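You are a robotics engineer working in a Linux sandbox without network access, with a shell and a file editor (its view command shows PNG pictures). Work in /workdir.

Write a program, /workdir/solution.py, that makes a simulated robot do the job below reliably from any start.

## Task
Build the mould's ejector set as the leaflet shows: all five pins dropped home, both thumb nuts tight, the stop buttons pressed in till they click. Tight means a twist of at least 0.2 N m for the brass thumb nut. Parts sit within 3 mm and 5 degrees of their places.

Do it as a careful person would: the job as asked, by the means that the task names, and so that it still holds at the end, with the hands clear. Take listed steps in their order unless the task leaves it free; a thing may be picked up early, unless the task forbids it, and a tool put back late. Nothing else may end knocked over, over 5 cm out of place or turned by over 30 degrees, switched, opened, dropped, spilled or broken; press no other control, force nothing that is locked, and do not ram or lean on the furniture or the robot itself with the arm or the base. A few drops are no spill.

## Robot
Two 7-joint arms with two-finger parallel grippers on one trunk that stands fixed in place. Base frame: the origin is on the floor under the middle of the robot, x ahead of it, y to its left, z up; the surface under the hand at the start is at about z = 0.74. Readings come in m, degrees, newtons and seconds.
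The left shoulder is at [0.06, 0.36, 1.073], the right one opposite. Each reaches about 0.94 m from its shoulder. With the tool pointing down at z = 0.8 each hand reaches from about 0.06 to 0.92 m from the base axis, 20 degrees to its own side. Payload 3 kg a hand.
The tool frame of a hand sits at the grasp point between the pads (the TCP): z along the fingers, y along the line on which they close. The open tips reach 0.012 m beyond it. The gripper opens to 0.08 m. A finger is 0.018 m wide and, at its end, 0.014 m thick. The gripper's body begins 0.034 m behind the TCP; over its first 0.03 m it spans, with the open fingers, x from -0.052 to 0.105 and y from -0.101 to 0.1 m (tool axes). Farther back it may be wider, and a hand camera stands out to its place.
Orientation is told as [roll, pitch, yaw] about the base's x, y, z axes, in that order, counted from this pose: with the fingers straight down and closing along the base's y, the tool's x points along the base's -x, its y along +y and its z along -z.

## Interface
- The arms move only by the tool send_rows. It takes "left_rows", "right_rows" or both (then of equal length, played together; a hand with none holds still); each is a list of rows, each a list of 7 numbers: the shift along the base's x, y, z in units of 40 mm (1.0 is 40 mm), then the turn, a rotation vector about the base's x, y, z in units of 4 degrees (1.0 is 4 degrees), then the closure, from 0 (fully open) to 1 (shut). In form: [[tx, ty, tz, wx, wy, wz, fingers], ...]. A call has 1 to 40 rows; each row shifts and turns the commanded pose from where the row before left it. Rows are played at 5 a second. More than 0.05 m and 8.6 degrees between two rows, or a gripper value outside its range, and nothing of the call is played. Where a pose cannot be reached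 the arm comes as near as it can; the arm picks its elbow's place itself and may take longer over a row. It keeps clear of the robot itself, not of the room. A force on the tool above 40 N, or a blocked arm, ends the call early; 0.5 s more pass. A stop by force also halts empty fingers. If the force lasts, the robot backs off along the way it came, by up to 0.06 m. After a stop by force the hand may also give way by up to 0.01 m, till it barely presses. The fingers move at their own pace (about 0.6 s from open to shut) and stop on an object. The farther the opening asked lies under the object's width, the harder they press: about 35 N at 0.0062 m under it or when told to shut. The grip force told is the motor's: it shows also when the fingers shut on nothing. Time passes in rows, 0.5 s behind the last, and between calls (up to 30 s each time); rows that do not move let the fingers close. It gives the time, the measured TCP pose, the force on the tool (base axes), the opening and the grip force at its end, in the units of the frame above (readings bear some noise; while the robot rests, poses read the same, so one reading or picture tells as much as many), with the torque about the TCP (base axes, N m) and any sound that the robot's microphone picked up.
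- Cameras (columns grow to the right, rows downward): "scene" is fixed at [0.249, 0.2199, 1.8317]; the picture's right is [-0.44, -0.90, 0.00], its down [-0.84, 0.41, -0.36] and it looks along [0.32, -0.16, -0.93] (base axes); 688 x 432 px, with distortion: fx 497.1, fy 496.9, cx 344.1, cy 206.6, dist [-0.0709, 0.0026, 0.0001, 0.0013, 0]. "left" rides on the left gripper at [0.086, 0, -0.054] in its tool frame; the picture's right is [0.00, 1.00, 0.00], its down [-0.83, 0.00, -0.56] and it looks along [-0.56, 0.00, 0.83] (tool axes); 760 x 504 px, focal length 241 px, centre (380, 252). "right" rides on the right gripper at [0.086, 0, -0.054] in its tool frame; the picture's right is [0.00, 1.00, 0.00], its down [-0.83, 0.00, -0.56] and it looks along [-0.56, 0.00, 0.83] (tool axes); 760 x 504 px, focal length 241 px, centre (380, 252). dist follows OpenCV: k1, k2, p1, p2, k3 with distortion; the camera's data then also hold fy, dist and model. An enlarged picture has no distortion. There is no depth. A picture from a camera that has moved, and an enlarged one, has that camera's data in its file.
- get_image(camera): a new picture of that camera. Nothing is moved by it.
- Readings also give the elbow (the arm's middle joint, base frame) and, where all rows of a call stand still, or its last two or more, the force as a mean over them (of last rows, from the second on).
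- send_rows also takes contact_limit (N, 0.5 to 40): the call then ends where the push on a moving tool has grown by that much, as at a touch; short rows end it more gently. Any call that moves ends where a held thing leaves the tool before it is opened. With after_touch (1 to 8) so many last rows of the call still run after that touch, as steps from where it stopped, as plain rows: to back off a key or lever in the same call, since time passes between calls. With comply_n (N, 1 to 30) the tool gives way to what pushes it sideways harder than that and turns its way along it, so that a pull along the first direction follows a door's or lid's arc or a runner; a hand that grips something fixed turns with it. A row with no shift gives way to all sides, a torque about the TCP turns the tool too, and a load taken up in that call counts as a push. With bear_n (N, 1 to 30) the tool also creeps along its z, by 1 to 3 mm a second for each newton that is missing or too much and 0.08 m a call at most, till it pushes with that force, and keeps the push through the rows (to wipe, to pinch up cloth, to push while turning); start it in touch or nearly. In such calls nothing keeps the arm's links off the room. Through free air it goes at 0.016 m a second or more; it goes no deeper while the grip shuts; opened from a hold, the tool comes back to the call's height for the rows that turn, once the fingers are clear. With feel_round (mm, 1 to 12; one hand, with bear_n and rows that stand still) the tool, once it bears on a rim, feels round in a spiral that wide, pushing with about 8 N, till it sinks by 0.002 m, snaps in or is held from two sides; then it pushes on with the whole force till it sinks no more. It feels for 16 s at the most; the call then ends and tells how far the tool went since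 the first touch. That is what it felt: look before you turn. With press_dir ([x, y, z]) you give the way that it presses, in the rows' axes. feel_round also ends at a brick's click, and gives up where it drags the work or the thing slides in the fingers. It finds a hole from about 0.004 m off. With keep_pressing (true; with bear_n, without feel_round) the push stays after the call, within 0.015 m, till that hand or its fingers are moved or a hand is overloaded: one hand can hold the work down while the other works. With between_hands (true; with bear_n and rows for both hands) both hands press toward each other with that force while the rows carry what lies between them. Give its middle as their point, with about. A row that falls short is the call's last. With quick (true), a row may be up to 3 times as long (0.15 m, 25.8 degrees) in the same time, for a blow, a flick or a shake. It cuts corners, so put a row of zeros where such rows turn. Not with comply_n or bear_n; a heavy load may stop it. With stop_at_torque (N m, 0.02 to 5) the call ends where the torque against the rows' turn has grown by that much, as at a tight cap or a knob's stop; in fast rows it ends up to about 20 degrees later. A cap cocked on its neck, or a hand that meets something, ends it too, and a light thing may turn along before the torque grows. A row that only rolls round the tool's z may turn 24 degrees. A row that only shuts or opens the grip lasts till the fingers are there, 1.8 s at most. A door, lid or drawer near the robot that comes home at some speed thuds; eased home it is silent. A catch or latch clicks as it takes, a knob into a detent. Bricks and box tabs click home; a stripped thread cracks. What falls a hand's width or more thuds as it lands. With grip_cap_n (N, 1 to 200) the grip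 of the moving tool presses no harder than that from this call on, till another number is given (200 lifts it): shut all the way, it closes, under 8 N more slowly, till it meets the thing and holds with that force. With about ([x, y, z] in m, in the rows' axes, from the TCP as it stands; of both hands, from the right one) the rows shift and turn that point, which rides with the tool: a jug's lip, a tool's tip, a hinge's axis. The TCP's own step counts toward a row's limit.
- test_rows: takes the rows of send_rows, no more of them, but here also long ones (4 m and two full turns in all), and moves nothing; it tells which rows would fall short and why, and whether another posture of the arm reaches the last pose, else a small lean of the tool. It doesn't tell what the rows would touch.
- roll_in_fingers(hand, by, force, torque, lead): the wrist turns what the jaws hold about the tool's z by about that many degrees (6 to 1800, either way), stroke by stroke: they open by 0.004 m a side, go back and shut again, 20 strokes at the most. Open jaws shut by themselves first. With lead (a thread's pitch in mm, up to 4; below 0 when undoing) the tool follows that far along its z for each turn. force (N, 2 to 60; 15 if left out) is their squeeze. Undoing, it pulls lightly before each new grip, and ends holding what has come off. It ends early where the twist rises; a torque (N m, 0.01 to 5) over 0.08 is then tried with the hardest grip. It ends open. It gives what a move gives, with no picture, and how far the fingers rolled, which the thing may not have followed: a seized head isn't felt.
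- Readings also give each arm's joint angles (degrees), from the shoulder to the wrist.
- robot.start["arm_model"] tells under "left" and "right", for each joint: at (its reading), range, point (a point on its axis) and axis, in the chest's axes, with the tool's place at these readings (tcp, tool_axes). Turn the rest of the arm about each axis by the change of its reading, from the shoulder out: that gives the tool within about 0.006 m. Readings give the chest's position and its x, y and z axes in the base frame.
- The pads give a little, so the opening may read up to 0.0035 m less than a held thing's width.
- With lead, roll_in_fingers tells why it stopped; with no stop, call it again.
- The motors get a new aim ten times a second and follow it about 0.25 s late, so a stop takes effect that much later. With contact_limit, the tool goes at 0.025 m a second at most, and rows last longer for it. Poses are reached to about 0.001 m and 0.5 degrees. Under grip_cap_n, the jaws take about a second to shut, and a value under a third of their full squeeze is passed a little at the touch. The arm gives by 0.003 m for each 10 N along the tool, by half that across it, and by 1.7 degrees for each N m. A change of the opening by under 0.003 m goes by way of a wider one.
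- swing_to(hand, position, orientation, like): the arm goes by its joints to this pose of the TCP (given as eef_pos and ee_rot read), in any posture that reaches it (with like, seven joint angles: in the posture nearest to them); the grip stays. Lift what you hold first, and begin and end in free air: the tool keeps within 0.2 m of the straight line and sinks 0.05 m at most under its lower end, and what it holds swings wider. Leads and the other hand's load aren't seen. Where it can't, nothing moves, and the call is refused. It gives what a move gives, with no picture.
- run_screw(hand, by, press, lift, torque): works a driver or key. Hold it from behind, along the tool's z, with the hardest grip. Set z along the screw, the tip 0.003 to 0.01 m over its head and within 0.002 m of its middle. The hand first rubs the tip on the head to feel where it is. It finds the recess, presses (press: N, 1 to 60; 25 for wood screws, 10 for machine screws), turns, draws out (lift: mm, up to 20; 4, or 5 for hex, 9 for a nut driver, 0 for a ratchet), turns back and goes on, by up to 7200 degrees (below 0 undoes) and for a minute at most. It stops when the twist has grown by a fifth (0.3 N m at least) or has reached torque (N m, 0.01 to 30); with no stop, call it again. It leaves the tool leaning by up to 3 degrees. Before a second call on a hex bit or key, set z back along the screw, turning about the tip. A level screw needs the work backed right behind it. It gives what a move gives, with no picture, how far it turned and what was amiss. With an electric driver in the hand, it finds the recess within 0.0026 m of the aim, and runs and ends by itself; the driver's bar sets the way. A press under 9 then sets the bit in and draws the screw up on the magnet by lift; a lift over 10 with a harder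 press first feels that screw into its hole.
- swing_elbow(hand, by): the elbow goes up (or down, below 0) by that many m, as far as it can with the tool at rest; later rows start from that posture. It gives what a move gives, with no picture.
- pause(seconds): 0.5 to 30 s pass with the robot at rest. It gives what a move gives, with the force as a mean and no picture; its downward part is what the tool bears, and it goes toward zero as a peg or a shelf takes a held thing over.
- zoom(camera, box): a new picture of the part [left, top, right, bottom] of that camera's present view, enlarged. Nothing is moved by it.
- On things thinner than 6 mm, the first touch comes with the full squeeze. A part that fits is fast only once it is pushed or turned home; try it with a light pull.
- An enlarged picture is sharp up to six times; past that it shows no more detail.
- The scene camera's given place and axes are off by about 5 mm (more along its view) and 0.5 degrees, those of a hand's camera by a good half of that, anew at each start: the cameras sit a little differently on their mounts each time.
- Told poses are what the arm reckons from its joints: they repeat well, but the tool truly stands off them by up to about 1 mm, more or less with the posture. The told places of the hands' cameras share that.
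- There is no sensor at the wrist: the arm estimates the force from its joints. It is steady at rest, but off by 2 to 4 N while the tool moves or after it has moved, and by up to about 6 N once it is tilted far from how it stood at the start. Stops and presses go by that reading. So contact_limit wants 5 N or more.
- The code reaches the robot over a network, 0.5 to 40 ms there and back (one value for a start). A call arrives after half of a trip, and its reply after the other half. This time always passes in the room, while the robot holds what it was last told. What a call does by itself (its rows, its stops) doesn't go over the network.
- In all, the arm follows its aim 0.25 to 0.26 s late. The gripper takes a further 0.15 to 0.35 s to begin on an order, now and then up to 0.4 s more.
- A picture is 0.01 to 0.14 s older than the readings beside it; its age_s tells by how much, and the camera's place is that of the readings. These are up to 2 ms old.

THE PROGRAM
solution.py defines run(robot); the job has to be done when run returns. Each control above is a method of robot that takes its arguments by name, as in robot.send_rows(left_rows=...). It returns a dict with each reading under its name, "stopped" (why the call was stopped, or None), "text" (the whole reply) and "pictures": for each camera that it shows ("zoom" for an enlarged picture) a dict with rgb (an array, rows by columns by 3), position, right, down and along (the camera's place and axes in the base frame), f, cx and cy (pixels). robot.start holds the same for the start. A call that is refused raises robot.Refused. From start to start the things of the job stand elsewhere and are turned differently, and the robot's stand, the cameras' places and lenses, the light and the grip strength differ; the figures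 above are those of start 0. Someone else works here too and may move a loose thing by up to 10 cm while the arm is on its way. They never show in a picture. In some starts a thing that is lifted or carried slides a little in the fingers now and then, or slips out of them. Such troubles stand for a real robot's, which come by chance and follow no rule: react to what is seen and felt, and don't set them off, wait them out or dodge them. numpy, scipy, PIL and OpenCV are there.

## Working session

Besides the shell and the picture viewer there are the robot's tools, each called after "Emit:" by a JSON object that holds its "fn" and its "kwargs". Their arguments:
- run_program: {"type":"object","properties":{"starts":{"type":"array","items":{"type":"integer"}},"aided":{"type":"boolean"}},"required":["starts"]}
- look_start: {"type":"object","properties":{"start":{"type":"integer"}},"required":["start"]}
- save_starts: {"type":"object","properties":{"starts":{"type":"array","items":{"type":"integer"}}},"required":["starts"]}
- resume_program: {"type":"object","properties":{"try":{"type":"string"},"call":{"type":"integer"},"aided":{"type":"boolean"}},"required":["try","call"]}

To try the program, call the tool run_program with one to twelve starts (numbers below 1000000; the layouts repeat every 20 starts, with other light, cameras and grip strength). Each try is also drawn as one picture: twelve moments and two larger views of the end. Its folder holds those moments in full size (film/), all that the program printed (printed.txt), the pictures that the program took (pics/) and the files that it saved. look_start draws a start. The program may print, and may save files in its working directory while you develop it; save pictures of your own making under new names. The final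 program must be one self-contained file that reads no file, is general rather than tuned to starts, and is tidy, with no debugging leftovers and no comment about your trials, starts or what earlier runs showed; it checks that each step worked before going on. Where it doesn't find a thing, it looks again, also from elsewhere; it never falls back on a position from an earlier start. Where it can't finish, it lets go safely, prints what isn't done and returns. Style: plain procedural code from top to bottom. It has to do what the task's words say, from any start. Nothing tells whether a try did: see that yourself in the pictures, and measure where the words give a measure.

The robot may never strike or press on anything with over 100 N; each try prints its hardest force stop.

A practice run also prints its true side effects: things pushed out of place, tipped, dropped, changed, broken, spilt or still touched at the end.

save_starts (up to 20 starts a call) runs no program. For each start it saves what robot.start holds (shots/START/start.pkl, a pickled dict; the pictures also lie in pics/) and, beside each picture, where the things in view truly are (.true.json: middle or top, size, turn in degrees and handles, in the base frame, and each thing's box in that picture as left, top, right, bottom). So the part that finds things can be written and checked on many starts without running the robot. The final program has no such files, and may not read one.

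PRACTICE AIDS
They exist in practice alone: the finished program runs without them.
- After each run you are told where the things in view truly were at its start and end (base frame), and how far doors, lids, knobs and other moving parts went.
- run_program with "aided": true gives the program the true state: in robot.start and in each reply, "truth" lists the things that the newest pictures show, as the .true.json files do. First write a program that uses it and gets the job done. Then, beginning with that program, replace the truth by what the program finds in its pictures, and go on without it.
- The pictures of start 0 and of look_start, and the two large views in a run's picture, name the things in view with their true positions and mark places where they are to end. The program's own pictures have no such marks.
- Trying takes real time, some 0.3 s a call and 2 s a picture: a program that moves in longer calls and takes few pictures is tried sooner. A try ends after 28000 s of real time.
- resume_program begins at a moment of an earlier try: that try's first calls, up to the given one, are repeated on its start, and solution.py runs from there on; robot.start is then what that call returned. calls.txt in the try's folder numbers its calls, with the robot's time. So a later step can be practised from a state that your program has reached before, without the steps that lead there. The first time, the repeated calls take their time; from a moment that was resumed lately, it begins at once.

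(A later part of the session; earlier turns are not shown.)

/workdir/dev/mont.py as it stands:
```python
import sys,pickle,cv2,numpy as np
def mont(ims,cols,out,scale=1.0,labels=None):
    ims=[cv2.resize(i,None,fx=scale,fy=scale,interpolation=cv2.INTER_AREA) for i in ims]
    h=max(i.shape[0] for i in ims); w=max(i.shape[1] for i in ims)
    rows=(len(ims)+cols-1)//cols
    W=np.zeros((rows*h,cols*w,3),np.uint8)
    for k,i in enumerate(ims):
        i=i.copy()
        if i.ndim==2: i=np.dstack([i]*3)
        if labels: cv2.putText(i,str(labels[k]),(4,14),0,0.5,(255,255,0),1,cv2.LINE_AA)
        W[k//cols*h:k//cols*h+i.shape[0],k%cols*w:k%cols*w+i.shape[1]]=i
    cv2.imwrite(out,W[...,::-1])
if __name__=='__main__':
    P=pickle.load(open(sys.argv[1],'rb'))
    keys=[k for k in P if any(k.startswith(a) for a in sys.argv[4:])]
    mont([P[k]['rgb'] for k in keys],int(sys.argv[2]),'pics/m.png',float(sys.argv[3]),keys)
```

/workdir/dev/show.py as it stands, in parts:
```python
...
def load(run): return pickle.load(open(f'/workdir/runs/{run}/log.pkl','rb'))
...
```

```bash
cd /workdir; ls runs; for s in 1 2 3; do echo "=== $s"; tail -45 runs/019_start$s/printed.txt | cut -c1-260; done
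```

```text
002_start0
003_start0
004_start0
005_start0
006_start0
007_start0
008_start0
009_start0
010_start0
011_start0
012_start0
013_start0
014_start0
015_start0
016_start0
017_start0
017_start1
017_start2
017_start3
017_start4
017_start5
017_start6
017_start7
017_start8
017_start9
018_start0
019_start1
019_start2
019_start3
=== 1
   short 0.4 True [-1.4, 0.2, 0.9]
      #323 roll_in_fingers fingers rolled: 387.0 | strokes: 10
   roll [444.9 100.1 889.9  12.4   0.4  -0.4] 387.0 None
      #324 roll_in_fingers fingers rolled: 821.0 | strokes: 8
   roll [444.4  99.6 888.1 272.7   0.2  -0.8] 821.0 None
      #325 roll_in_fingers fingers rolled: 421.0 | strokes: 9
   roll [444.5  99.7 886.9  33.1   0.9   0.6] 421.0 None
      #326 roll_in_fingers fingers rolled: 536.0 | strokes: 7 | stopped: the twist at the wrist rose to the torque asked for
   roll [444.9 100.  885.5  91.7   0.5   1.3] 536.0 the twist at the wrist rose to the torque asked for
      #337 send_rows stopped in row 8 (right hand): the torque grew by the amount asked; the commanded pose is now the measured one
   twist 0.3 [-0.4  0.1 -0.7 13.1  0.1  0.3] stopped in row 8 (right hand): the torque grew by the amount asked; the commanded pose is now the measured one [-0.04, 0.05, -0.01]
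== button (73, -16.5, 858.0)  #342 t=1010
    fit #344 rack [-6.23 -0.59  0.  ] [ 0.    0.   -0.07] share 1.00 [ 620.9 -176.2  740. ] 0.3s
    fit #344 rack [0. 0. 0.] [ 0.  0. -0.] share 1.00 [ 620.9 -176.2  740. ] 0.2s
    fit #346 button [-0.66 -1.47  0.  ] [ 0.  0. -0.] share 0.59 [ 594.3 -179.7  771. ] 0.1s
   got #351 right [ 594.6 -179.8  818.6  118.2    0.     0. ] w 14.8
    fit #353 green [-0.27  0.24  0.21] [0.   0.   0.14] share 0.55 [461.2  79.3 855.2] 0.3s
    fit #354 button held [-2.16  0.39  1.87] [-0.    0.03 -0.  ] share 0.93 [494.2  13.9 878.2] 0.0s
      #357 send_rows heard: snap | stopped in row 5 (right hand): the force on the tool changed by as much as was asked; the commanded pose now lies on the row's line, as far along as the tool got
   short -0.4 True [-0.1, 0.0, 2.8]
   press 12 [494.9  12.1 881.1  59.1   0.1   0.1] ['clock: 1031.9']
   press 20 [494.9  12.1 881.   59.1   0.    0.1] ['clock: 1034.5']
   press 30 [494.9  12.1 880.9  59.1  -0.1   0. ] ['clock: 1037.0']
== button (-73, 16.5, 858.0)  #365 t=1043
    fit #367 rack [-8.49  4.74  0.  ] [0. 0. 0.] share 1.00 [ 620.7 -175.9  740. ] 0.2s
    fit #367 rack [-0.  0.  0.] [ 0.  0. -0.] share 1.00 [ 620.7 -175.9  740. ] 0.2s
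    fit #369 button [-0.71 -0.78  0.  ] [ 0.  0. -0.] share 0.66 [ 593.2 -234.4  771. ] 0.1s
   got #374 right [ 593.5 -234.7  820.2   58.4    0.4    0. ] w 14.8
    fit #376 green [-0.3   0.32 -0.13] [0.   0.   0.08] share 0.96 [461.2  79.4 854.9] 0.2s
    fit #377 button held [-2.39  0.36  1.81] [ 0.   -0.04 -0.  ] share 0.86 [429.6 149.2 877.2] 0.0s
      #381 send_rows heard: snap | stopped in row 5 (right hand): the force on the tool changed by as much as was asked; the commanded pose now lies on the row's line, as far along as the tool got
   short 0.1 True [-1.1, -0.5, 3.9]
   press 12 [429.3 147.2 881.4  59.    0.1  -0.3] ['clock: 1066.8']
   press 20 [429.4 147.5 881.1  59.   -0.1  -0.3] ['clock: 1069.3']
   press 30 [429.6 148.2 880.9  59.   -0.3  -0.3] ['clock: 1071.9']
== rail (0, 55, 813.0)  #389 t=1078
    fit #392 rail [-0.06 -0.19  0.  ] [ 0.    0.   -0.06] share 0.78 [498.9 392.  740. ] 0.2s
    fit #394 rail [0.39 0.29 0.  ] [ 0.  0. -0.] share 0.81 [498.7 391.6 740. ] 0.1s
   got #400 left [498.4 391.9 825.9  17.4   0.   -0.1] w 18.0
      #402 send_rows stops so far: 1, the hardest at 40 N | stopped in row 6 (left hand): the force on the tool passed its limit at 40 N (the readings are from after the stop); the commanded pose is now the measured one
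      #403 send_rows stops so far: 1, the hardest at 40 N
Trying again: the left hand did not get to its place
Not done: the left hand did not get to its place
      #404 send_rows stops so far: 1, the hardest at 40 N
calls 404 cpu 30
=== 2
    fit #347 nut [-0.16  0.52  0.  ] [0. 0. 0.] share 0.52 [ 433.6 -129.6  740. ] 0.1s
    fit #349 nut [ 1.07 -0.37  0.  ] [0. 0. 0.] share 0.49 [ 434.6 -129.9  740. ] 0.1s
   got #355 right [ 434.7 -130.1  781.4   -0.1   -0.2   -0.2] w 23.8
    fit #357 green [0.31 0.64 0.51] [ 0.    0.   -0.18] share 0.87 [625.8  26.7 855.5] 0.3s
    fit #358 nut held [-1.38  0.03  2.56] [-0.    1.14 -0.  ] share 0.97 [598.9  24.8 888.3] 0.1s
   short 0.7 False [0.1, -3.4, 5.3]
      #365 roll_in_fingers fingers rolled: 990.0 | strokes: 7
   roll [598.3  25.  889.6 -87.1   0.    0.1] 990.0 None
      #366 roll_in_fingers fingers rolled: 900.0 | strokes: 6
   roll [598.2  24.6 887.  -87.7  -0.1  -0. ] 900.0 None
      #367 roll_in_fingers fingers rolled: 263.0 | strokes: 9 | stopped: the twist at the wrist rose to the torque asked for
   roll [597.9  24.4 886.5   5.5  -0.4  -0.8] 263.0 the twist at the wrist rose to the torque asked for
      #374 send_rows stopped in row 29 (right hand): the torque grew by the amount asked; the commanded pose is now the measured one
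   twist 0.3 [-0.3 -0.1 -0.1 53.9  0.3  0. ] stopped in row 29 (right hand): the torque grew by the amount asked; the commanded pose is now the measured one [-0.19, -0.01, 0.1]
== button (73, -16.5, 858.0)  #379 t=946
    fit #381 rack [-6.84  4.72  0.  ] [0.   0.   0.04] share 1.00 [ 679.6 -260.   740. ] 0.2s
    fit #381 rack [-0. -0.  0.] [ 0.  0. -0.] share 1.00 [ 679.6 -260.   740. ] 0.2s
    fit #383 button [-0.61 -0.48 -0.  ] [0. 0. 0.] share 0.77 [ 654.5 -266.5  771. ] 0.1s
   got #388 right [ 654.6 -267.2  819.3   64.8    0.1    0.1] w 14.9
    fit #390 green [ 0.71 -0.05  0.62] [ 0.    0.   -0.16] share 0.62 [626.2  26.  855.6] 0.3s
    fit #391 button held [-1.25  0.    1.36] [-0.   -0.04 -0.  ] share 0.81 [698.4  16.1 877.7] 0.0s
      #398 send_rows heard: snap
   short -0.4 False [-0.9, -1.1, 3.5]
   press 12 [699.7  14.8 881.1 113.7   0.1   0. ] ['clock: 970.7']
   press 20 [699.8  14.8 880.9 113.8   0.2  -0.1] ['clock: 973.2']
   press 30 [700.1  15.2 879.  113.8   0.1  -0.3] ['clock: 975.7']
== button (-73, 16.5, 858.0)  #406 t=982
    fit #408 rack [-8.76  0.46  0.  ] [0.  0.  0.1] share 1.00 [ 679.7 -259.8  740. ] 0.2s
    fit #408 rack [-0. -0.  0.] [0. 0. 0.] share 1.00 [ 679.7 -259.8  740. ] 0.2s
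    fit #410 button [-0.42 -1.28 -0.  ] [ 0.  0. -0.] share 0.70 [ 658.3 -321.3  771. ] 0.1s
   got #415 right [ 658.  -321.4  819.5  114.5    0.     0. ] w 14.6
    fit #417 green [0.72 0.26 0.46] [0.   0.   0.11] share 0.92 [626.2  26.3 855.5] 0.3s
    fit #418 button held [-1.44  0.02  1.02] [-0.   -0.05  0.  ] share 0.75 [551.   39.2 877.8] 0.1s
      #425 send_rows heard: snap
   short -0.8 False [-0.7, 1.3, 2.8]
   press 12 [551.9  39.9 880.2 113.7   0.2   0.1] ['clock: 1007.7']
   press 20 [551.9  39.9 879.1 113.7   0.3   0.1] ['clock: 1010.2']
   press 30 [551.9  40.  878.9 113.7   0.5   0.2] ['clock: 1012.7']
== rail (0, 55, 813.0)  #433 t=1019
    fit #436 rail [-0.08 -0.18  0.  ] [0.   0.   0.01] share 0.97 [607.8 484.7 740. ] 0.2s
    fit #438 rail [ 0.82 -0.2   0.  ] [ 0.    0.   -0.02] share 0.88 [607.1 484.3 740. ] 0.1s
   got #443 left [606.8 484.  825.9  41.8  -0.1   0.2] w 18.0
Trying again: the left hand did not get to its place
Not done: the left hand did not get to its place
calls 447 cpu 45
=== 3
   short -0.6 True [-0.8, -0.3, 0.4]
   press 12 [ 577.1 -142.7  879.2  186.6    0.1    0. ] ['clock: 924.0']
   press 20 [ 577.1 -142.6  879.1  186.6    0.3    0. ] ['clock: 926.5']
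   press 30 [ 577.1 -142.3  879.   186.6    0.4    0.1] ['clock: 929.0']
      #328 send_rows heard: pop
== button (-73, 16.5, 858.0)  #332 t=935
    fit #334 rack [-8.68 -3.66  0.  ] [ 0.   0.  -0.1] share 1.00 [ 717.7 -344.8  740. ] 0.2s
    fit #334 rack [-0. -0.  0.] [ 0.  0. -0.] share 1.00 [ 717.7 -344.8  740. ] 0.2s
    fit #336 button [ 0.25 -1.15  0.  ] [ 0.  0. -0.] share 0.58 [ 685.6 -402.1  771. ] 0.1s
   got #341 right [ 685.  -402.6  818.8  144.4    0.3    0.1] w 15.0
    fit #343 green [-0.34  1.46  0.71] [0.   0.   0.09] share 0.62 [611.  -75.1 855.7] 0.3s
    fit #344 button held [-1.19  0.27  0.98] [-0.   -0.14  0.  ] share 0.84 [640.9  -7.9 878.2] 0.1s
      #347 send_rows heard: snap | stopped in row 5 (right hand): the force on the tool changed by as much as was asked; the commanded pose now lies on the row's line, as far along as the tool got
   short -0.9 True [-1.5, 0.4, 2.0]
   press 12 [642.9  -7.3 881.  187.1   0.4   0.1] ['clock: 957.8']
   press 20 [643.5  -7.4 879.3 187.1   0.5   0. ] ['clock: 960.3']
   press 30 [643.5  -7.4 879.1 187.2   0.5  -0.1] ['clock: 962.9']
== rail (0, 55, 813.0)  #355 t=969
    fit #357 rail [ 0.19 -0.    0.  ] [0.   0.   0.45] share 1.00 [482.1  68.5 740. ] 0.2s
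    fit #359 rail [-0.14 -0.28  0.  ] [0.   0.   0.04] share 0.81 [481.9  68.3 740. ] 0.1s
   got #364 right [482.6  67.7 826.2 173.7  -0.1   0. ] w 18.0
      #365 send_rows heard: thud | stopped in row 9 (right hand): the held thing left the tool; the commanded pose is now the measured one
Trying again: the rail slipped out of the fingers
    fit #368 rail [-0.13  0.04  0.  ] [0.   0.   0.14] share 1.00 [840.9 395.1 740. ] 0.2s
    fit #370 rail [ 0.23 -0.09  0.  ] [0.   0.   0.07] share 0.96 [840.7 394.9 740. ] 0.1s
   got #376 left [841.1 395.2 824.9  69.    0.5   0.1] w 18.0
      #378 send_rows heard: snap
    fit #379 core [ 0.95  0.38 -0.8 ] [ 0.    0.   -0.06] share 0.90 [609.7 -76.2 739.2] 0.4s
    fit #382 rail held [ 0.03  0.11 -1.77] [ 0.09 -2.04 -0.  ] share 0.98 [662.6 -91.  840. ] 0.2s
   short 0.4 False [0.3, -0.8, 2.1]
== rail (0, -55, 813.0)  #389 t=1025
    fit #398 rack [-3.74  4.18  0.  ] [ 0.    0.   -0.17] share 1.00 [ 718.5 -345.1  740. ] 0.3s
Trying again: the right hand did not get to its place
    fit #411 rack [-3.7  4.1  0. ] [ 0.    0.   -0.15] share 1.00 [ 717.7 -345.2  740. ] 0.2s
Trying again: the right hand did not get to its place
    fit #424 rack [-3.95  4.1   0.  ] [0.   0.   0.01] share 1.00 [ 718.5 -344.9  740. ] 0.2s
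Trying again: the right hand did not get to its place
    fit #437 rack [-3.55  3.97  0.  ] [0.   0.   0.08] share 1.00 [ 718.  -345.3  740. ] 0.2s
Trying again: the right hand did not get to its place
    fit #450 rack [-3.74  3.79  0.  ] [ 0.    0.   -0.01] share 1.00 [ 718.2 -345.1  740. ] 0.2s
Trying again: the right hand did not get to its place
    fit #463 rack [-3.77  3.95  0.  ] [ 0.    0.   -0.12] share 1.00 [ 718.5 -345.   740. ] 0.2s
Trying again: the right hand did not get to its place
Not done: the rail could not be put in
calls 467 cpu 48
```

View /workdir/runs/019_start1/film.png

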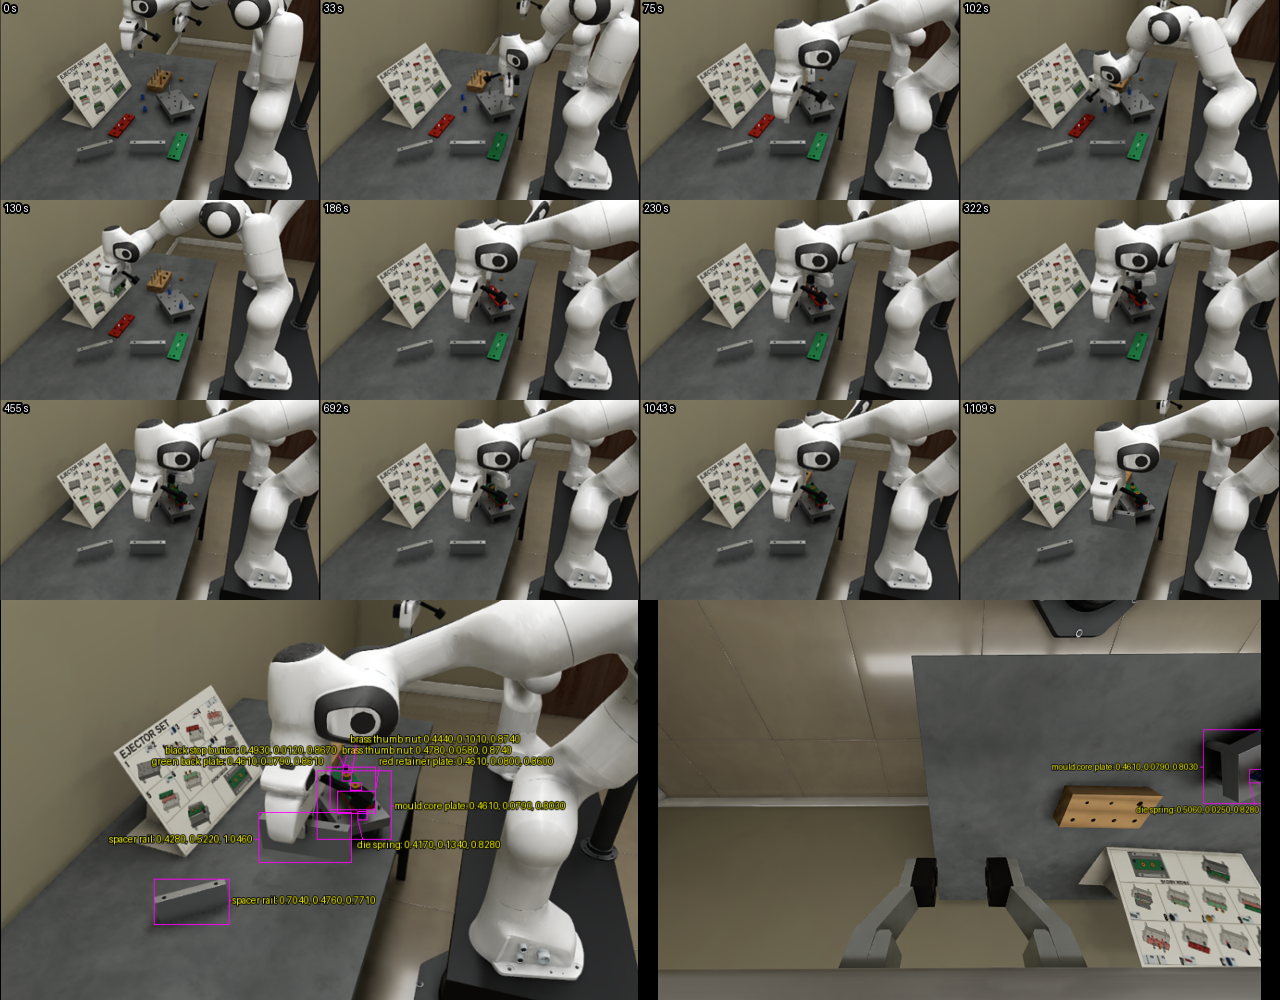

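```bash
cd /workdir; cat > dev/calls.py <<'EOF'
"""calls.py RUN n0 n1 : readings per call"""
import pickle,sys,numpy as np
np.set_printoptions(precision=1,suppress=True,linewidth=200)
L=pickle.load(open(f'/workdir/runs/{sys.argv[1]}/log.pkl','rb')); a,b=int(sys.argv[2]),int(sys.argv[3])
hands=sys.argv[4:] or ['left','right']
for e in L['log']:
    if e[0]=='call' and a<=e[1]<=b:
        r=e[4]; s=''
        for h in hands:
            if h+'_eef_pos' in r:
                s+=' %s %s %s w%.1f F%s J%s'%(h[0],1000*np.array(r[h+'_eef_pos']),np.array(r[h+'_ee_rot']),1000*r[h+'_width'],np.array(r[h+'_contact_force']),np.array(r[h+'_joint angles']).round().astype(int))
        ex=[l for l in r['text'].split('\n') if not l.startswith(("left","right","chest","clock")) and l.strip()]
        print(e[1],e[2][:6],e[3],'t%.0f'%r.get('clock',0),s,'|'.join(ex)[:150] if e[2]!='zoom' else '')
EOF
python3 dev/calls.py 019_start1 398 404 left; python3 dev/calls.py 019_start2 441 447 left;  python3 dev/calls.py 019_start3 316 332 right; grep -n -B8 -A3 "pop" runs/019_start3/printed.txt | cut -c1-250; ls runs/019_start3
```

```text
398 send_r {} t1094  l [498.8 391.7 801.1] [-0.1  0.  17.4] w18.0 F[-5.5  0.7 12.5] J[ 14  17 -15 148  15  17   2] 
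399 send_r {} t1095  l [498.9 391.7 801.1] [-0.1 -0.1 17.4] w18.0 F[ 0.1  1.9 -1. ] J[ 14  17 -15 148  15  16   2] 
400 send_r {} t1096  l [498.4 391.9 825.9] [-0.1  0.  17.4] w18.0 F[-0.2  1.2 -6.8] J[ 16  12 -18 148  11  20   5] 
401 send_r {} t1101  l [465.1  42.1 942.3] [  0.1  -0.1 -51.2] w17.7 F[-3.5  2.6 12. ] J[ 38   5   0 133   0  42 -13] 
402 send_r {} t1103  l [465.6  42.7 941.1] [  0.    0.  -51.2] w17.7 F[-0.9  1.6 -0.6] J[ 38   5   0 133   0  42 -13] stops so far: 1, the hardest at 40 N|stopped in row 6 (left hand): the force on the tool passed its limit at 40 N (the readings are from after the sto
403 send_r {} t1104  l [465.2  41.7 940.2] [  0.1  -0.3 -51.1] w18.0 F[-2.7  2.1  6.9] J[ 38   5   1 134   0  41 -13] stops so far: 1, the hardest at 40 N
404 send_r {} t1109  l [ 429.7  521.6 1073.8] [0.1 0.2 0.1] w18.0 F[ 0.   1.3 -5.6] J[  6 -28 -27 144 -14  63 -12] stops so far: 1, the hardest at 40 N
441 send_r {} t1034  l [606.7 483.9 800.6] [ 0.2 -0.2 41.8] w18.0 F[-0.6 -1.7  0.1] J[ 17  33 -28 123  29  31   9] 
442 send_r {} t1035  l [607.  484.4 800.6] [ 0.2 -0.3 41.8] w18.0 F[0.7 0.1 0.1] J[ 17  33 -28 123  29  31   9] 
443 send_r {} t1036  l [606.8 484.  825.9] [ 0.2 -0.1 41.8] w18.0 F[ 0.6 -0.5 -5.6] J[ 19  29 -30 124  26  33  11] 
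444 send_r {} t1042  l [658.8   7.9 942. ] [ 0.  -0.4  3.5] w18.0 F[-2.6  0.  10.9] J[ 46  34 -19  91  13  57  27] 
445 send_r {} t1043  l [656.6   6.8 940.2] [-0.1 -0.6  3.5] w18.0 F[-4.5  0.2 20.1] J[ 46  34 -19  91  12  56  27] 
446 send_r {} t1045  l [657.4   8.  938.9] [ 0.2 -0.4  3.5] w18.0 F[-3.3  0.7 25.7] J[ 46  34 -19  91  12  56  27] 
447 send_r {} t1050  l [ 427.8  520.9 1062. ] [0.  0.5 0. ] w18.0 F[ 0.2 -0.1 -4.8] J[ 23 -34 -42 144 -25  65  -3] 
316 zoom {'camera': 'right', 'box': [253, 170, 553, 369]} t0  
317 zoom {'camera': 'right', 'box': [309, 277, 470, 383]} t0  
318 send_r {} t915  r [ 576.3 -143.7  893.3] [  -0.1   -0.1 -173.4] w14.6 F[ 0.  -0.5  1.9] J[ -10   20   33  125  -17   40 -152] 
319 send_r {} t916  r [ 577.4 -142.9  893.4] [  -0.1   -0.1 -173.4] w14.6 F[-0.6 -0.8  1. ] J[ -10   20   33  124  -17   40 -152] 
320 send_r {} t917  r [ 576.2 -142.5  894.4] [  -0.1   -0.1 -173.4] w14.6 F[-1.  -1.1  1.2] J[ -10   20   33  125  -17   40 -152] 
321 send_r {} t918  r [ 577.3 -142.9  893.2] [  -0.1   -0.1 -173.4] w14.6 F[-0.9 -0.6  1.2] J[ -10   20   33  124  -17   40 -152] 
322 send_r {} t919  r [ 577.3 -143.9  894.2] [  -0.1   -0.1 -173.4] w14.6 F[-0.9 -0.6  1.5] J[ -10   20   33  124  -17   40 -152] 
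323 send_r {} t920  r [ 576.6 -142.9  894.3] [  -0.1   -0.1 -173.4] w14.6 F[-0.9 -0.3  2.3] J[ -10   20   33  125  -17   40 -152] 
324 send_r {'contact_limit': 8} t922  r [ 576.  -142.8  881.2] [  -0.1   -0.1 -173.4] w14.6 F[-0.8 -0.3  0.4] J[ -10   22   32  125  -18   38 -151] heard: snap|stopped in row 5 (right hand): the force on the tool changed by as much as was asked; the commanded pose now lies on the row's line, as fa
325 send_r {'bear_n': 12} t924  r [ 577.1 -142.7  879.2] [   0.     0.1 -173.4] w15.0 F[-5.1 -2.6 12.9] J[  -9   22   32  125  -19   38 -151] 
326 send_r {'bear_n': 20} t926  r [ 577.1 -142.6  879.1] [   0.     0.3 -173.4] w15.0 F[-7.4 -3.5 19.6] J[  -9   22   32  125  -19   38 -151] 
327 send_r {'bear_n': 30} t929  r [ 577.1 -142.3  879. ] [   0.1    0.4 -173.4] w15.0 F[-11.2  -5.5  29.3] J[  -9   22   32  125  -19   38 -150] 
328 send_r {} t931  r [ 577.8 -141.9  880.3] [   0.     0.4 -173.4] w25.8 F[-0.2 -0.2  1.8] J[  -9   22   32  125  -19   38 -151] heard: pop
329 send_r {} t932  r [ 577.9 -142.   880.3] [   0.     0.4 -173.4] w25.8 F[-0.1 -0.4  1.8] J[  -9   22   32  125  -19   38 -151] 
330 send_r {} t934  r [ 576.3 -142.6  906.5] [  -0.1    0.  -173.4] w25.8 F[-1.4  0.8  1.5] J[ -11   19   34  124  -16   41 -153] 
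331 send_r {} t935  r [ 576.2 -142.4  962.7] [  -0.1   -0.1 -173.4] w25.8 F[-1.  -0.3  0.5] J[ -13   12   37  123  -10   48 -157] 
332 zoom {'camera': 'right', 'box': [0, 0, 562, 373]} t0  
108-   got #314 right [ 690.5 -347.2  819.4  103.9   -0.1   -0.1] w 14.6
109-    fit #316 green [0.22 0.67 0.42] [ 0.    0.   -0.19] share 0.96 [610.1 -75.5 855.4] 0.3s
110-    fit #317 button held [-1.3   0.37  1.04] [-0.  -0.2  0. ] share 0.87 [ 576.  -142.4  878.6] 0.0s
111-      #324 send_rows heard: snap | stopped in row 5 (right hand): the force on the tool changed by as much as was asked; the commanded pose now lies on the row's line, as far along as the tool got
112-   short -0.6 True [-0.8, -0.3, 0.4]
113-   press 12 [ 577.1 -142.7  879.2  186.6    0.1    0. ] ['clock: 924.0']
114-   press 20 [ 577.1 -142.6  879.1  186.6    0.3    0. ] ['clock: 926.5']
115-   press 30 [ 577.1 -142.3  879.   186.6    0.4    0.1] ['clock: 929.0']
116:      #328 send_rows heard: pop
117-== button (-73, 16.5, 858.0)  #332 t=935
118-    fit #334 rack [-8.68 -3.66  0.  ] [ 0.   0.  -0.1] share 1.00 [ 717.7 -344.8  740. ] 0.2s
119-    fit #334 rack [-0. -0.  0.] [ 0.  0. -0.] share 1.00 [ 717.7 -344.8  740. ] 0.2s
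calls.txt
film
film.png
log.pkl
pics
printed.txt
solution.py
```

```bash
cd /workdir; grep -v "^    fit" runs/019_start2/printed.txt | cut -c1-220 | head -70; echo; grep -v "^    fit" runs/019_start3/printed.txt | cut -c1-220 | head -70
```

```text
survey #10 {'core': [(623, 26, 4)], 'rack': [(678, -262, -85)], 'red': [(561, 155, 178)], 'green': [(398, 210, 67)], 'rail': [(624, 263, -52), (606, 484, -138)], 'spring': [(515, -259, 0), (527, -462, 0)], 'nut': [(435, 
calibrate left [  1.02  -0.59   0.97  -0.46  -0.19   0.12 625.29  26.11   3.36] rms 0.08 20
calibrate right [  1.25   1.06  -2.57   0.02  -0.05   0.08 625.51  26.03   3.53] rms 0.05 20
== spring (70, 0, 813.0)  #28 t=61
   got #37 right [ 515.5 -255.6  792.5  -19.9   -0.1    0. ] w 18.2
   short 0.3 False [-0.9, -2.6, 2.6]
== spring (-70, 0, 813.0)  #50 t=90
Trying again: the spring has moved
Trying again: the spring is not where it was
Trying again: the spring slipped out of the fingers
      #67 send_rows stopped in row 2 (right hand): the held thing left the tool; the commanded pose is now the measured one
survey #76 {'core': [(626, 26, 4)], 'rack': [(680, -260, -85)], 'red': [(562, 157, 178)], 'green': [(398, 213, 67)], 'rail': [(626, 267, -52), (609, 484, -139)], 'spring': [(571, -368, 0)], 'nut': [(435, -130, 0), (535, 
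   got #85 right [ 570.1 -368.9  792.9    0.4    0.1    0.3] w 19.2
   short 0.0 False [-1.8, -3.1, 4.9]
== red (0, 0, 843.0)  #98 t=161
   got #108 left [560.3 157.4 793.7 -92.3  -0.3  -0.2] w 59.5
   short 1.2 True [0.5, 0.9, -2.4]
== pin (40, 17, 767.0)  #123 t=197
   got #133 right [ 709.2 -331.7  867.   -35.2    0.    -0.2] w 7.2
   short 0.2 False [0.5, -1.0, -2.6]
== pin (40, -17, 767.0)  #141 t=229
   got #150 right [ 705.9 -283.4  867.    64.6   -0.2   -0.2] w 7.2
   short 0.4 False [1.4, -1.0, -1.6]
== pin (-40, 17, 767.0)  #163 t=258
   got #172 right [ 700.7 -232.9  867.2  134.2    0.2    0.1] w 7.2
   short 0.3 False [1.3, -1.6, -1.7]
== pin (-40, -17, 767.0)  #185 t=288
   got #196 right [ 696.9 -183.1  867.6  144.3   -0.2    0.4] w 7.2
   short 0.2 False [0.3, 0.0, -2.2]
== sprue (0, 0, 767.0)  #208 t=318
   got #219 right [ 649.  -203.1  867.4   64.7   -0.2   -0.2] w 9.6
   short 0.7 False [0.2, -0.6, -1.4]
== green (0, 0, 855.0)  #234 t=350
   got #244 left [ 397.2  211.   779.7 -113.6   -0.2    0. ] w 53.8
      #245 send_rows stopped in row 7 (left hand): the held thing left the tool; the commanded pose is now the measured one
Trying again: the green slipped out of the fingers
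survey #254 {'core': [(626, 26, 4)], 'rack': [(679, -260, -85)], 'green': [(394, 214, 66)], 'rail': [(626, 267, -52), (609, 484, -138)], 'nut': [(435, -131, 0), (534, -109, 0)], 'leaflet': [(880, -75, -91)]}
   got #265 left [ 394.   211.6  780.2 -114.4    0.1    0.1] w 53.8
   short 0.7 True [0.9, -0.5, -1.8]
== nut (27, 0, 867.0)  #281 t=430
Trying again: the nut slipped out of the fingers
   got #302 right [ 534.7 -107.2  781.8   39.9    0.1    0.2] w 24.2
   short -0.5 False [0.0, -0.3, 1.3]
      #308 roll_in_fingers fingers rolled: 851.0 | strokes: 7
   roll [652.2  27.3 887.9 -86.9   0.2  -0.3] 851.0 None
      #309 roll_in_fingers fingers rolled: 721.0 | strokes: 7
   roll [652.3  28.  886.6 -86.9   0.4   0.2] 721.0 None
      #310 roll_in_fingers fingers rolled: 569.0 | strokes: 6 | stopped: the twist at the wrist rose to the torque asked for
   roll [652.6  27.  884.8 107.3  -1.3  -0.3] 569.0 the twist at the wrist rose to the torque asked for
      #320 send_rows stopped in row 9 (right hand): the torque grew by the amount asked; the commanded pose is now the measured one
   twist 0.3 [-0.1  0.2 -0.3 16.1  0.1  0.1] stopped in row 9 (right hand): the torque grew by the amount asked; the commanded pose is now the measured one [-0.18, 0.2, -0.02]
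== nut (-27, 0, 867.0)  #325 t=667
   got #334 right [ 434.3 -128.2  781.4   99.9   -0.3    0.2] w 24.0
      #335 send_rows stopped in row 7 (right hand): the held thing left the tool; the commanded pose is now the measured one
Trying again: the nut slipped out of the fingers
survey #345 {'core': [(626, 26, 4)], 'rack': [(679, -260, -85)], 'rail': [(626, 266, -52), (608, 484, -138)], 'nut': [(434, -131, 0)], 'leaflet': [(880, -75, -91)]}
   got #355 right [ 434.7 -130.1  781.4   -0.1   -0.2   -0.2] w 23.8
   short 0.7 False [0.1, -3.4, 5.3]
      #365 roll_in_fingers fingers rolled: 990.0 | strokes: 7
   roll [598.3  25.  889.6 -87.1   0.    0.1] 990.0 None
      #366 roll_in_fingers fingers rolled: 900.0 | strokes: 6
   roll [598.2  24.6 887.  -87.7  -0.1  -0. ] 900.0 None
      #367 roll_in_fingers fingers rolled: 263.0 | strokes: 9 | stopped: the twist at the wrist rose to the torque asked for
   roll [597.9  24.4 886.5   5.5  -0.4  -0.8] 263.0 the twist at the wrist rose to the torque asked for
      #374 send_rows stopped in row 29 (right hand): the torque grew by the amount asked; the commanded pose is now the measured one
   twist 0.3 [-0.3 -0.1 -0.1 53.9  0.3  0. ] stopped in row 29 (right hand): the torque grew by the amount asked; the commanded pose is now the measured one [-0.19, -0.01, 0.1]
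== button (73, -16.5, 858.0)  #379 t=946
   got #388 right [ 654.6 -267.2  819.3   64.8    0.1    0.1] w 14.9
      #398 send_rows heard: snap
   short -0.4 False [-0.9, -1.1, 3.5]

survey #10 {'core': [(615, -76, -102)], 'rack': [(718, -342, -96)], 'red': [(675, 146, 136)], 'green': [(569, 455, 131)], 'rail': [(847, 397, -111), (481, 73, -6)], 'spring': [(464, -60, 0), (503, -333, 0)], 'nut': [(513
calibrate left [  -1.87   -1.79    4.28    0.28   -0.02    0.1   609.89  -75.47 -103.02] rms 0.08 20
calibrate right [  -2.67   -1.26    4.32   -0.2    -0.04    0.06  609.5   -75.14 -102.93] rms 0.06 20
== spring (70, 0, 813.0)  #31 t=64
   got #41 right [ 504.7 -335.2  793.4   29.8    0.1    0.4] w 19.4
   short -0.3 True [-0.1, 0.1, 0.6]
== spring (-70, 0, 813.0)  #49 t=88
   got #59 right [467.8 -66.5 792.6  10.    0.3   0.1] w 19.4
   short 0.1 True [0.6, -0.1, 0.5]
== red (0, 0, 843.0)  #72 t=117
   got #85 left [668.  148.8 794.5  45.7   0.1  -0.1] w 59.5
   short 0.4 False [0.1, 0.6, 3.1]
== pin (40, 17, 767.0)  #101 t=158
   got #111 right [ 749.5 -272.7  867.7   34.3    0.1   -0.1] w 7.1
   short 0.5 False [-0.8, 0.3, 1.9]
== pin (40, -17, 767.0)  #121 t=191
   got #130 right [ 744.  -322.5  866.3  -46.1    0.    -0.1] w 7.1
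   short 0.2 False [-0.4, 1.4, 0.7]
== pin (-40, 17, 767.0)  #143 t=221
   got #153 right [ 738.3 -372.1  867.9   33.7   -0.1   -0.1] w 7.1
   short 0.0 False [-1.1, 0.6, 0.5]
== pin (-40, -17, 767.0)  #164 t=250
   got #173 right [ 734.1 -422.   867.2   23.8    0.2   -0.2] w 7.1
   short 0.2 False [-0.2, 0.4, 1.0]
== sprue (0, 0, 767.0)  #186 t=281
   got #195 right [ 698.1 -283.4  867.6  133.8    0.     0. ] w 9.5
   short 0.8 False [-0.9, 0.7, 0.7]
== green (0, 0, 855.0)  #205 t=308
   got #215 left [565.1 451.9 780.2 -49.3   0.5   0.1] w 53.7
   short 0.3 False [-1.0, 1.3, 2.5]
== nut (27, 0, 867.0)  #226 t=342
   got #236 right [ 454.  -181.2  781.8   -0.2    0.1   -0.2] w 24.1
   short -1.0 True [-0.5, 0.1, 1.3]
      #247 roll_in_fingers fingers rolled: 640.0 | strokes: 8
   roll [ 602.8 -101.8  888.4 -103.2   -0.2   -0.2] 640.0 None
      #248 roll_in_fingers fingers rolled: 600.0 | strokes: 10
   roll [ 602.9 -102.1  887.    17.8    0.5   -0.3] 600.0 None
      #249 roll_in_fingers fingers rolled: 851.0 | strokes: 7
   roll [ 603.3 -101.7  884.5  247.9   -0.2   -0.2] 851.0 None
      #250 roll_in_fingers fingers rolled: 64.0 | strokes: 3 | stopped: the twist at the wrist rose to the torque asked for
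   roll [ 603.2 -101.8  884.3  -16.5    0.4   -0.2] 64.0 the twist at the wrist rose to the torque asked for
      #261 send_rows stopped in row 13 (right hand): the torque grew by the amount asked; the commanded pose is now the measured one
   twist 0.3 [ 0.2 -0.   0.2 24.3 -0.2  0. ] stopped in row 13 (right hand): the torque grew by the amount asked; the commanded pose is now the measured one [0.05, -0.02, -0.06]
== nut (-27, 0, 867.0)  #266 t=620
   got #275 right [ 514.  -249.2  782.1   90.1    0.2    0.1] w 23.8
   short -0.3 True [-1.0, -0.5, 1.3]
      #286 roll_in_fingers fingers rolled: 731.0 | strokes: 8
   roll [ 615.   -49.   887.2 -102.8    0.     0. ] 731.0 None
      #287 roll_in_fingers fingers rolled: 415.0 | strokes: 9
   roll [615.4 -49.6 886.1  21.1   0.3   0.2] 415.0 None
      #288 roll_in_fingers fingers rolled: 721.0 | strokes: 9
   roll [615.4 -49.6 885.1  22.6   1.   -0.1] 721.0 None
      #289 roll_in_fingers fingers rolled: 252.0 | strokes: 5 | stopped: the twist at the wrist rose to the torque asked for
   roll [616.4 -49.7 883.8 -36.3   0.3  -0.7] 252.0 the twist at the wrist rose to the torque asked for
      #300 send_rows stopped in row 8 (right hand): the torque grew by the amount asked; the commanded pose is now the measured one
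   twist 0.3 [ 0.  -0.4 -0.3 14.2  0.2 -0. ] stopped in row 8 (right hand): the torque grew by the amount asked; the commanded pose is now the measured one [-0.21, -0.29, 0.02]
== button (73, -16.5, 858.0)  #305 t=898
   got #314 right [ 690.5 -347.2  819.4  103.9   -0.1   -0.1] w 14.6
      #324 send_rows heard: snap | stopped in row 5 (right hand): the force on the tool changed by as much as was asked; the commanded pose now lies on the row's line, as far along as the tool got
   short -0.6 True [-0.8, -0.3, 0.4]
   press 12 [ 577.1 -142.7  879.2  186.6    0.1    0. ] ['clock: 924.0']
   press 20 [ 577.1 -142.6  879.1  186.6    0.3    0. ] ['clock: 926.5']
   press 30 [ 577.1 -142.3  879.   186.6    0.4    0.1] ['clock: 929.0']
      #328 send_rows heard: pop
== button (-73, 16.5, 858.0)  #332 t=935
   got #341 right [ 685.  -402.6  818.8  144.4    0.3    0.1] w 15.0
      #347 send_rows heard: snap | stopped in row 5 (right hand): the force on the tool changed by as much as was asked; the commanded pose now lies on the row's line, as far along as the tool got
   short -0.9 True [-1.5, 0.4, 2.0]
   press 12 [642.9  -7.3 881.  187.1   0.4   0.1] ['clock: 957.8']
   press 20 [643.5  -7.4 879.3 187.1   0.5   0. ] ['clock: 960.3']
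```

View /workdir/runs/019_start3/film.png

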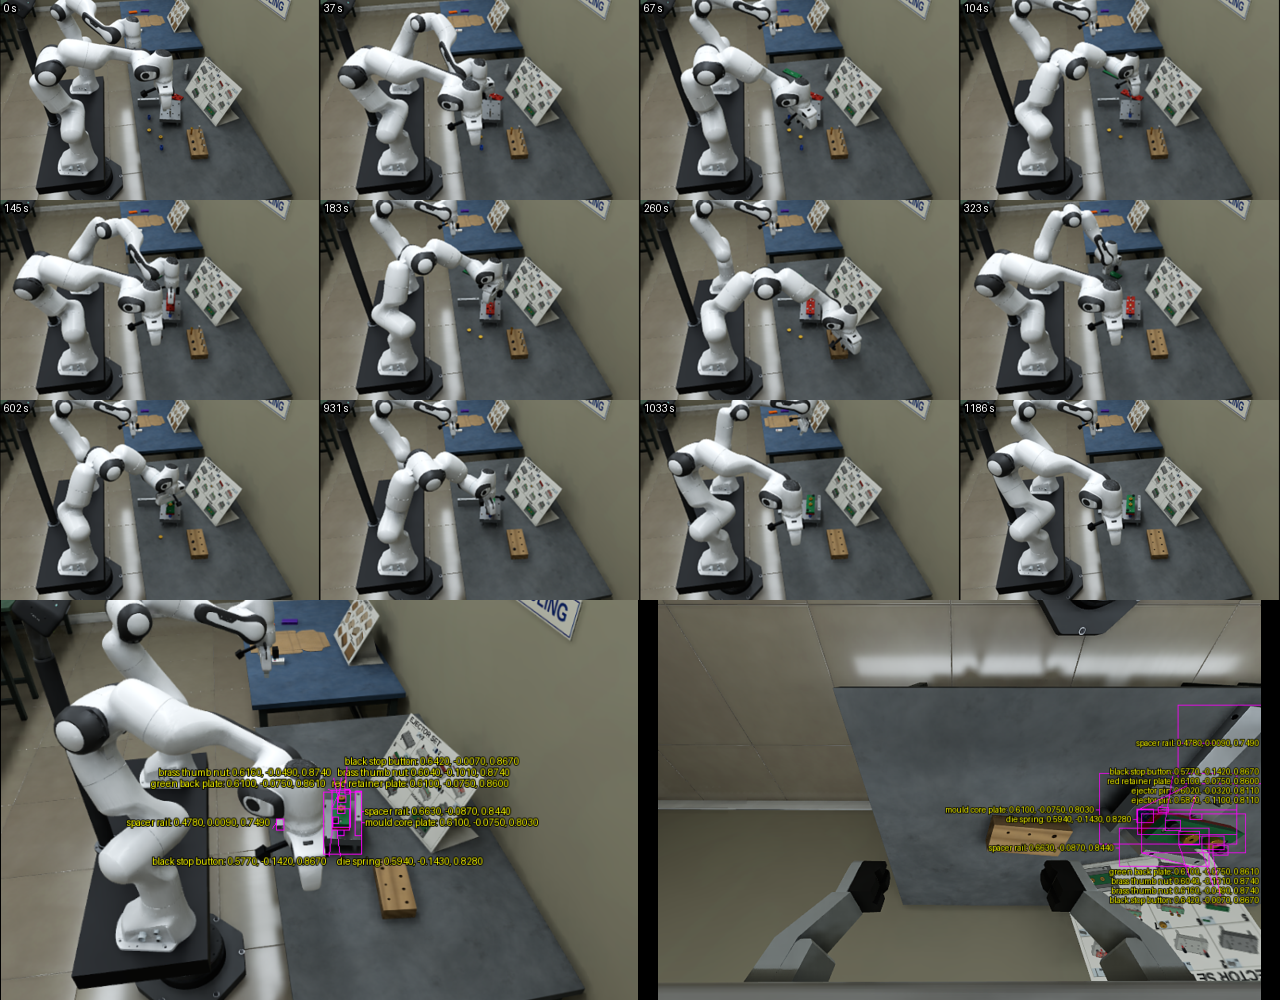

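```bash
cd /workdir; python3 dev/show.py 019_start3 3 0.6 305 332 343 355 379 389; sed -n 1,12p runs/019_start3/calls.txt; tail -5 runs/019_start3/calls.txt
```

```text
1 2.6 s send_rows
2 5.1 s send_rows
3 5.1 s get_image
4 7.7 s send_rows
5 7.7 s get_image
6 10.4 s send_rows
7 14.3 s send_rows
8 14.3 s get_image
9 17.1 s send_rows
10 17.1 s get_image
11 24.6 s send_rows
12 29.7 s send_rows
463 1175.4 s get_image
464 1180.0 s send_rows
465 1181.0 s send_rows
466 1181.8 s send_rows
467 1186.0 s send_rows
```

```bash
cd /workdir; for s in 1 2 3; do echo "== $s"; grep "held" runs/019_start$s/printed.txt | cut -c1-130; done; python3 dev/calls.py 019_start2 56 68 right | cut -c1-200; python3 dev/calls.py 019_start3 362 366 right | cut -c1-200
```

```text
== 1
    fit #40 spring held [-2.93  0.28  2.16] [ 0.   -0.95 -0.  ] share 0.53 [507.9  26.7 875.5] 0.1s
    fit #63 spring held [-0.71 -0.12  0.74] [0.   0.05 0.  ] share 0.46 [417.8 132.5 877.7] 0.0s
    fit #87 red held [ 0.74 -0.05 -0.43] [-0.26 -0.02 -0.1 ] share 0.91 [459.9  79.1 878. ] 0.4s
    fit #116 pin held [-2.69  0.35  1.38] [0.   1.26 0.  ] share 0.84 [500.9  59.1 865. ] 0.0s
    fit #140 pin held [-2.32  0.22  1.16] [-0.    0.84 -0.  ] share 0.90 [473.3  39.2 866.3] 0.1s
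    fit #162 pin held [-1.9   0.12  1.39] [-0.    0.99  0.  ] share 0.93 [449.3 121.4 866.7] 0.0s
    fit #185 pin held [-2.28  0.16  1.45] [-0.    1.06 -0.  ] share 0.98 [423.8  99.1 866.2] 0.0s
    fit #207 sprue held [-1.49  0.48  0.71] [-0.    0.32 -0.  ] share 0.79 [460.3  79.9 866.1] 0.1s
    fit #236 green held [ 0.27 -0.08 -0.54] [ 0.09 -0.23  0.07] share 0.91 [460.2  80.4 890. ] 0.4s
    fit #257 nut held [-2.14  0.38  1.91] [-0.    1.69 -0.  ] share 0.95 [480.6  58.4 888.3] 0.0s
    fit #315 nut held [-2.45  0.37  2.02] [-0.    1.86 -0.  ] share 0.94 [443.8 102.2 888.2] 0.1s
    fit #354 button held [-2.16  0.39  1.87] [-0.    0.03 -0.  ] share 0.93 [494.2  13.9 878.2] 0.0s
    fit #377 button held [-2.39  0.36  1.81] [ 0.   -0.04 -0.  ] share 0.86 [429.6 149.2 877.2] 0.0s
== 2
    fit #40 spring held [-2.1  -0.08  1.74] [0.   0.72 0.  ] share 0.49 [696.8  29.2 876.2] 0.1s
      #67 send_rows stopped in row 2 (right hand): the held thing left the tool; the commanded pose is now the measured one
    fit #88 spring held [-0.74 -0.    0.21] [-0.   -0.12 -0.  ] share 0.43 [556.4  22.6 878.1] 0.1s
    fit #112 red held [ 0.7  -0.16 -0.24] [-0.03 -0.27 -0.01] share 0.95 [625.9  26.5 878.1] 0.3s
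    fit #136 pin held [-1.09  0.14  0.15] [-0.    0.25  0.  ] share 0.90 [664.2  45.9 866.8] 0.0s
    fit #153 pin held [-0.79  0.21  0.18] [-0.    0.31 -0.  ] share 0.93 [666.   12.4 867.2] 0.0s
    fit #175 pin held [-1.11  0.04  0.58] [-0.    0.61 -0.  ] share 0.93 [584.4  40.8 866.1] 0.0s
    fit #199 pin held [-0.66 -0.04  0.09] [-0.    0.26  0.  ] share 0.86 [586.7   6.7 866.4] 0.0s
    fit #222 sprue held [-1.7   0.33  0.71] [-0.    0.71 -0.  ] share 0.97 [626.   26.8 866. ] 0.1s
      #245 send_rows stopped in row 7 (left hand): the held thing left the tool; the commanded pose is now the measured one
    fit #269 green held [ 0.14 -0.11 -0.18] [ 0.06 -0.29  0.05] share 0.98 [624.8  26.7 890.1] 0.3s
    fit #305 nut held [-1.38 -0.03  1.22] [0.  1.8 0. ] share 0.92 [653.   28.5 889.3] 0.0s
      #335 send_rows stopped in row 7 (right hand): the held thing left the tool; the commanded pose is now the measured one
    fit #358 nut held [-1.38  0.03  2.56] [-0.    1.14 -0.  ] share 0.97 [598.9  24.8 888.3] 0.1s
    fit #391 button held [-1.25  0.    1.36] [-0.   -0.04 -0.  ] share 0.81 [698.4  16.1 877.7] 0.0s
    fit #418 button held [-1.44  0.02  1.02] [-0.   -0.05  0.  ] share 0.75 [551.   39.2 877.8] 0.1s
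== 3
    fit #44 spring held [-3.18  0.46  1.6 ] [-0.    1.11 -0.  ] share 0.68 [ 595.7 -141.8  875.9] 0.1s
    fit #62 spring held [-2.38  0.33  1.53] [ 0.   -0.15 -0.  ] share 0.53 [627.1  -6.4 876.1] 0.1s
    fit #89 red held [0.2  0.2  5.17] [-0.05  0.17  0.15] share 0.94 [609.7 -74.6 872.2] 0.3s
    fit #114 pin held [-0.91  0.2   0.17] [ 0.   0.3 -0. ] share 0.91 [ 618.  -118.6  867. ] 0.0s
    fit #133 pin held [-1.76  0.28  0.46] [-0.    0.66 -0.  ] share 0.98 [ 584.9 -109.8  867.2] 0.1s
    fit #156 pin held [-1.33  0.3   0.35] [0.   0.46 0.  ] share 0.84 [635.7 -39.8 866.7] 0.0s
    fit #176 pin held [-1.58  0.34  0.67] [-0.    0.52 -0.  ] share 0.88 [601.4 -31.2 866.8] 0.0s
    fit #198 sprue held [-0.3   0.12  0.11] [-0.    0.05  0.  ] share 0.75 [609.5 -74.1 866.7] 0.0s
    fit #219 green held [-0.42  0.17 -0.13] [ 0.13 -0.03 -0.24] share 0.98 [610.7 -76.5 890.1] 0.3s
    fit #239 nut held [-1.81  0.4   1.18] [-0.    1.38 -0.  ] share 1.00 [ 604.9 -100.4  889.1] 0.0s
    fit #278 nut held [-1.88  0.37  1.21] [-0.    1.06 -0.  ] share 0.95 [615.2 -46.5 888.3] 0.0s
    fit #317 button held [-1.3   0.37  1.04] [-0.  -0.2  0. ] share 0.87 [ 576.  -142.4  878.6] 0.0s
    fit #344 button held [-1.19  0.27  0.98] [-0.   -0.14  0.  ] share 0.84 [640.9  -7.9 878.2] 0.1s
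      #365 send_rows heard: thud | stopped in row 9 (right hand): the held thing left the tool; the commanded pose is now the meas
    fit #382 rail held [ 0.03  0.11 -1.77] [ 0.09 -2.04 -0.  ] share 0.98 [662.6 -91.  840. ] 0.2s
56 zoom {'camera': 'right', 'box': [87, 0, 666, 384]} t0  
57 send_r {} t102  r [ 570.9 -369.   955.4] [  0.2  -0.3 -20.1] w38.4 F[-0.1 -0.2 -1.9] J[ 10   3 -12 134   1  43  18] 
58 zoom {'camera': 'right', 'box': [85, 0, 668, 387]} t0  
59 send_r {} t104  r [ 571.1 -369.7  799.8] [ -0.3   0.2 -20.1] w38.4 F[ 1.7 -0.1  0. ] J[ 10  24 -10 134  10  23  12] 
60 zoom {'camera': 'right', 'box': [283, 216, 468, 338]} t0  
61 send_r {} t105  r [ 570.9 -370.2  788.4] [  0.   -0.1 -19.7] w38.4 F[ 2.   0.4 -0.3] J[  9  25  -9 134  10  21  11] 
62 send_r {} t106  r [ 571.1 -369.   788.3] [  0.   -0.1 -19.7] w38.4 F[ 2.   0.5 -1. ] J[  9  26  -9 134  10  21  11] 
63 send_r {'contact_limit': 8} t108  r [ 570.6 -369.4  767.1] [  0.   -0.1 -20.2] w38.4 F[ 2.   0.  -0.5] J[  8  29  -8 133  12  19  11] 
64 send_r {} t109  r [ 570.6 -369.4  767. ] [  0.   -0.1 -20.2] w19.2 F[ 1.5 -0.1 -0.6] J[  8  29  -8 133  12  19  11] 
65 send_r {} t110  r [ 570.6 -369.4  767. ] [  0.   -0.1 -20.2] w19.2 F[ 1.6  0.  -0.6] J[  8  29  -8 133  12  19  11] 
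66 send_r {} t111  r [ 570.5 -369.8  792. ] [  0.   -0.1 -20.2] w0.0 F[ 1.8 -0.9 -4.4] J[  9  25  -9 134  10  22  12] 
67 send_r {} t112  r [ 570.3 -369.4  797.7] [  0.1  -0.2 -20.2] w0.0 F[ 2.  -0.3  0.6] J[  9  24  -9 134  10  22  12] stopped in row 2 (right hand): the held thing left the tool; the commanded pose is
68 send_r {} t116  r [ 570.1 -369.9  796.2] [  0.   -0.1 -20.2] w0.0 F[ 1.2 -1.4 -1.1] J[ 10  24  -9 134  10  22  12] 
362 send_r {} t978  r [482.2  68.1 801.4] [  0.    0.  173.7] w18.0 F[-0.5  1.   1.5] J[  16   38   29  114  -30   36 -108] 
363 send_r {} t979  r [482.1  68.  801.4] [  0.    0.  173.7] w18.0 F[-0.4  0.5  2.1] J[  16   38   29  114  -30   36 -108] 
364 send_r {} t980  r [482.6  67.7 826.2] [  0.   -0.1 173.7] w18.0 F[-0.8 -0.2 -3.4] J[  15   35   31  115  -28   38 -110] 
365 send_r {} t983  r [489.   61.  975.8] [ -0.2   0.2 167.4] w0.0 F[-0.6 -0.1  1.8] J[   8   19   39  113  -15   53 -113] heard: thud|stopped in row 9 (right hand): the held thing left the tool; the 
366 send_r {} t989  r [ 430.2 -520.6 1079.9] [-0.1 -0.1  0.2] w0.0 F[-1.1  0.9  1.7] J[-42 -27  18 144   9  63 -31] 
```

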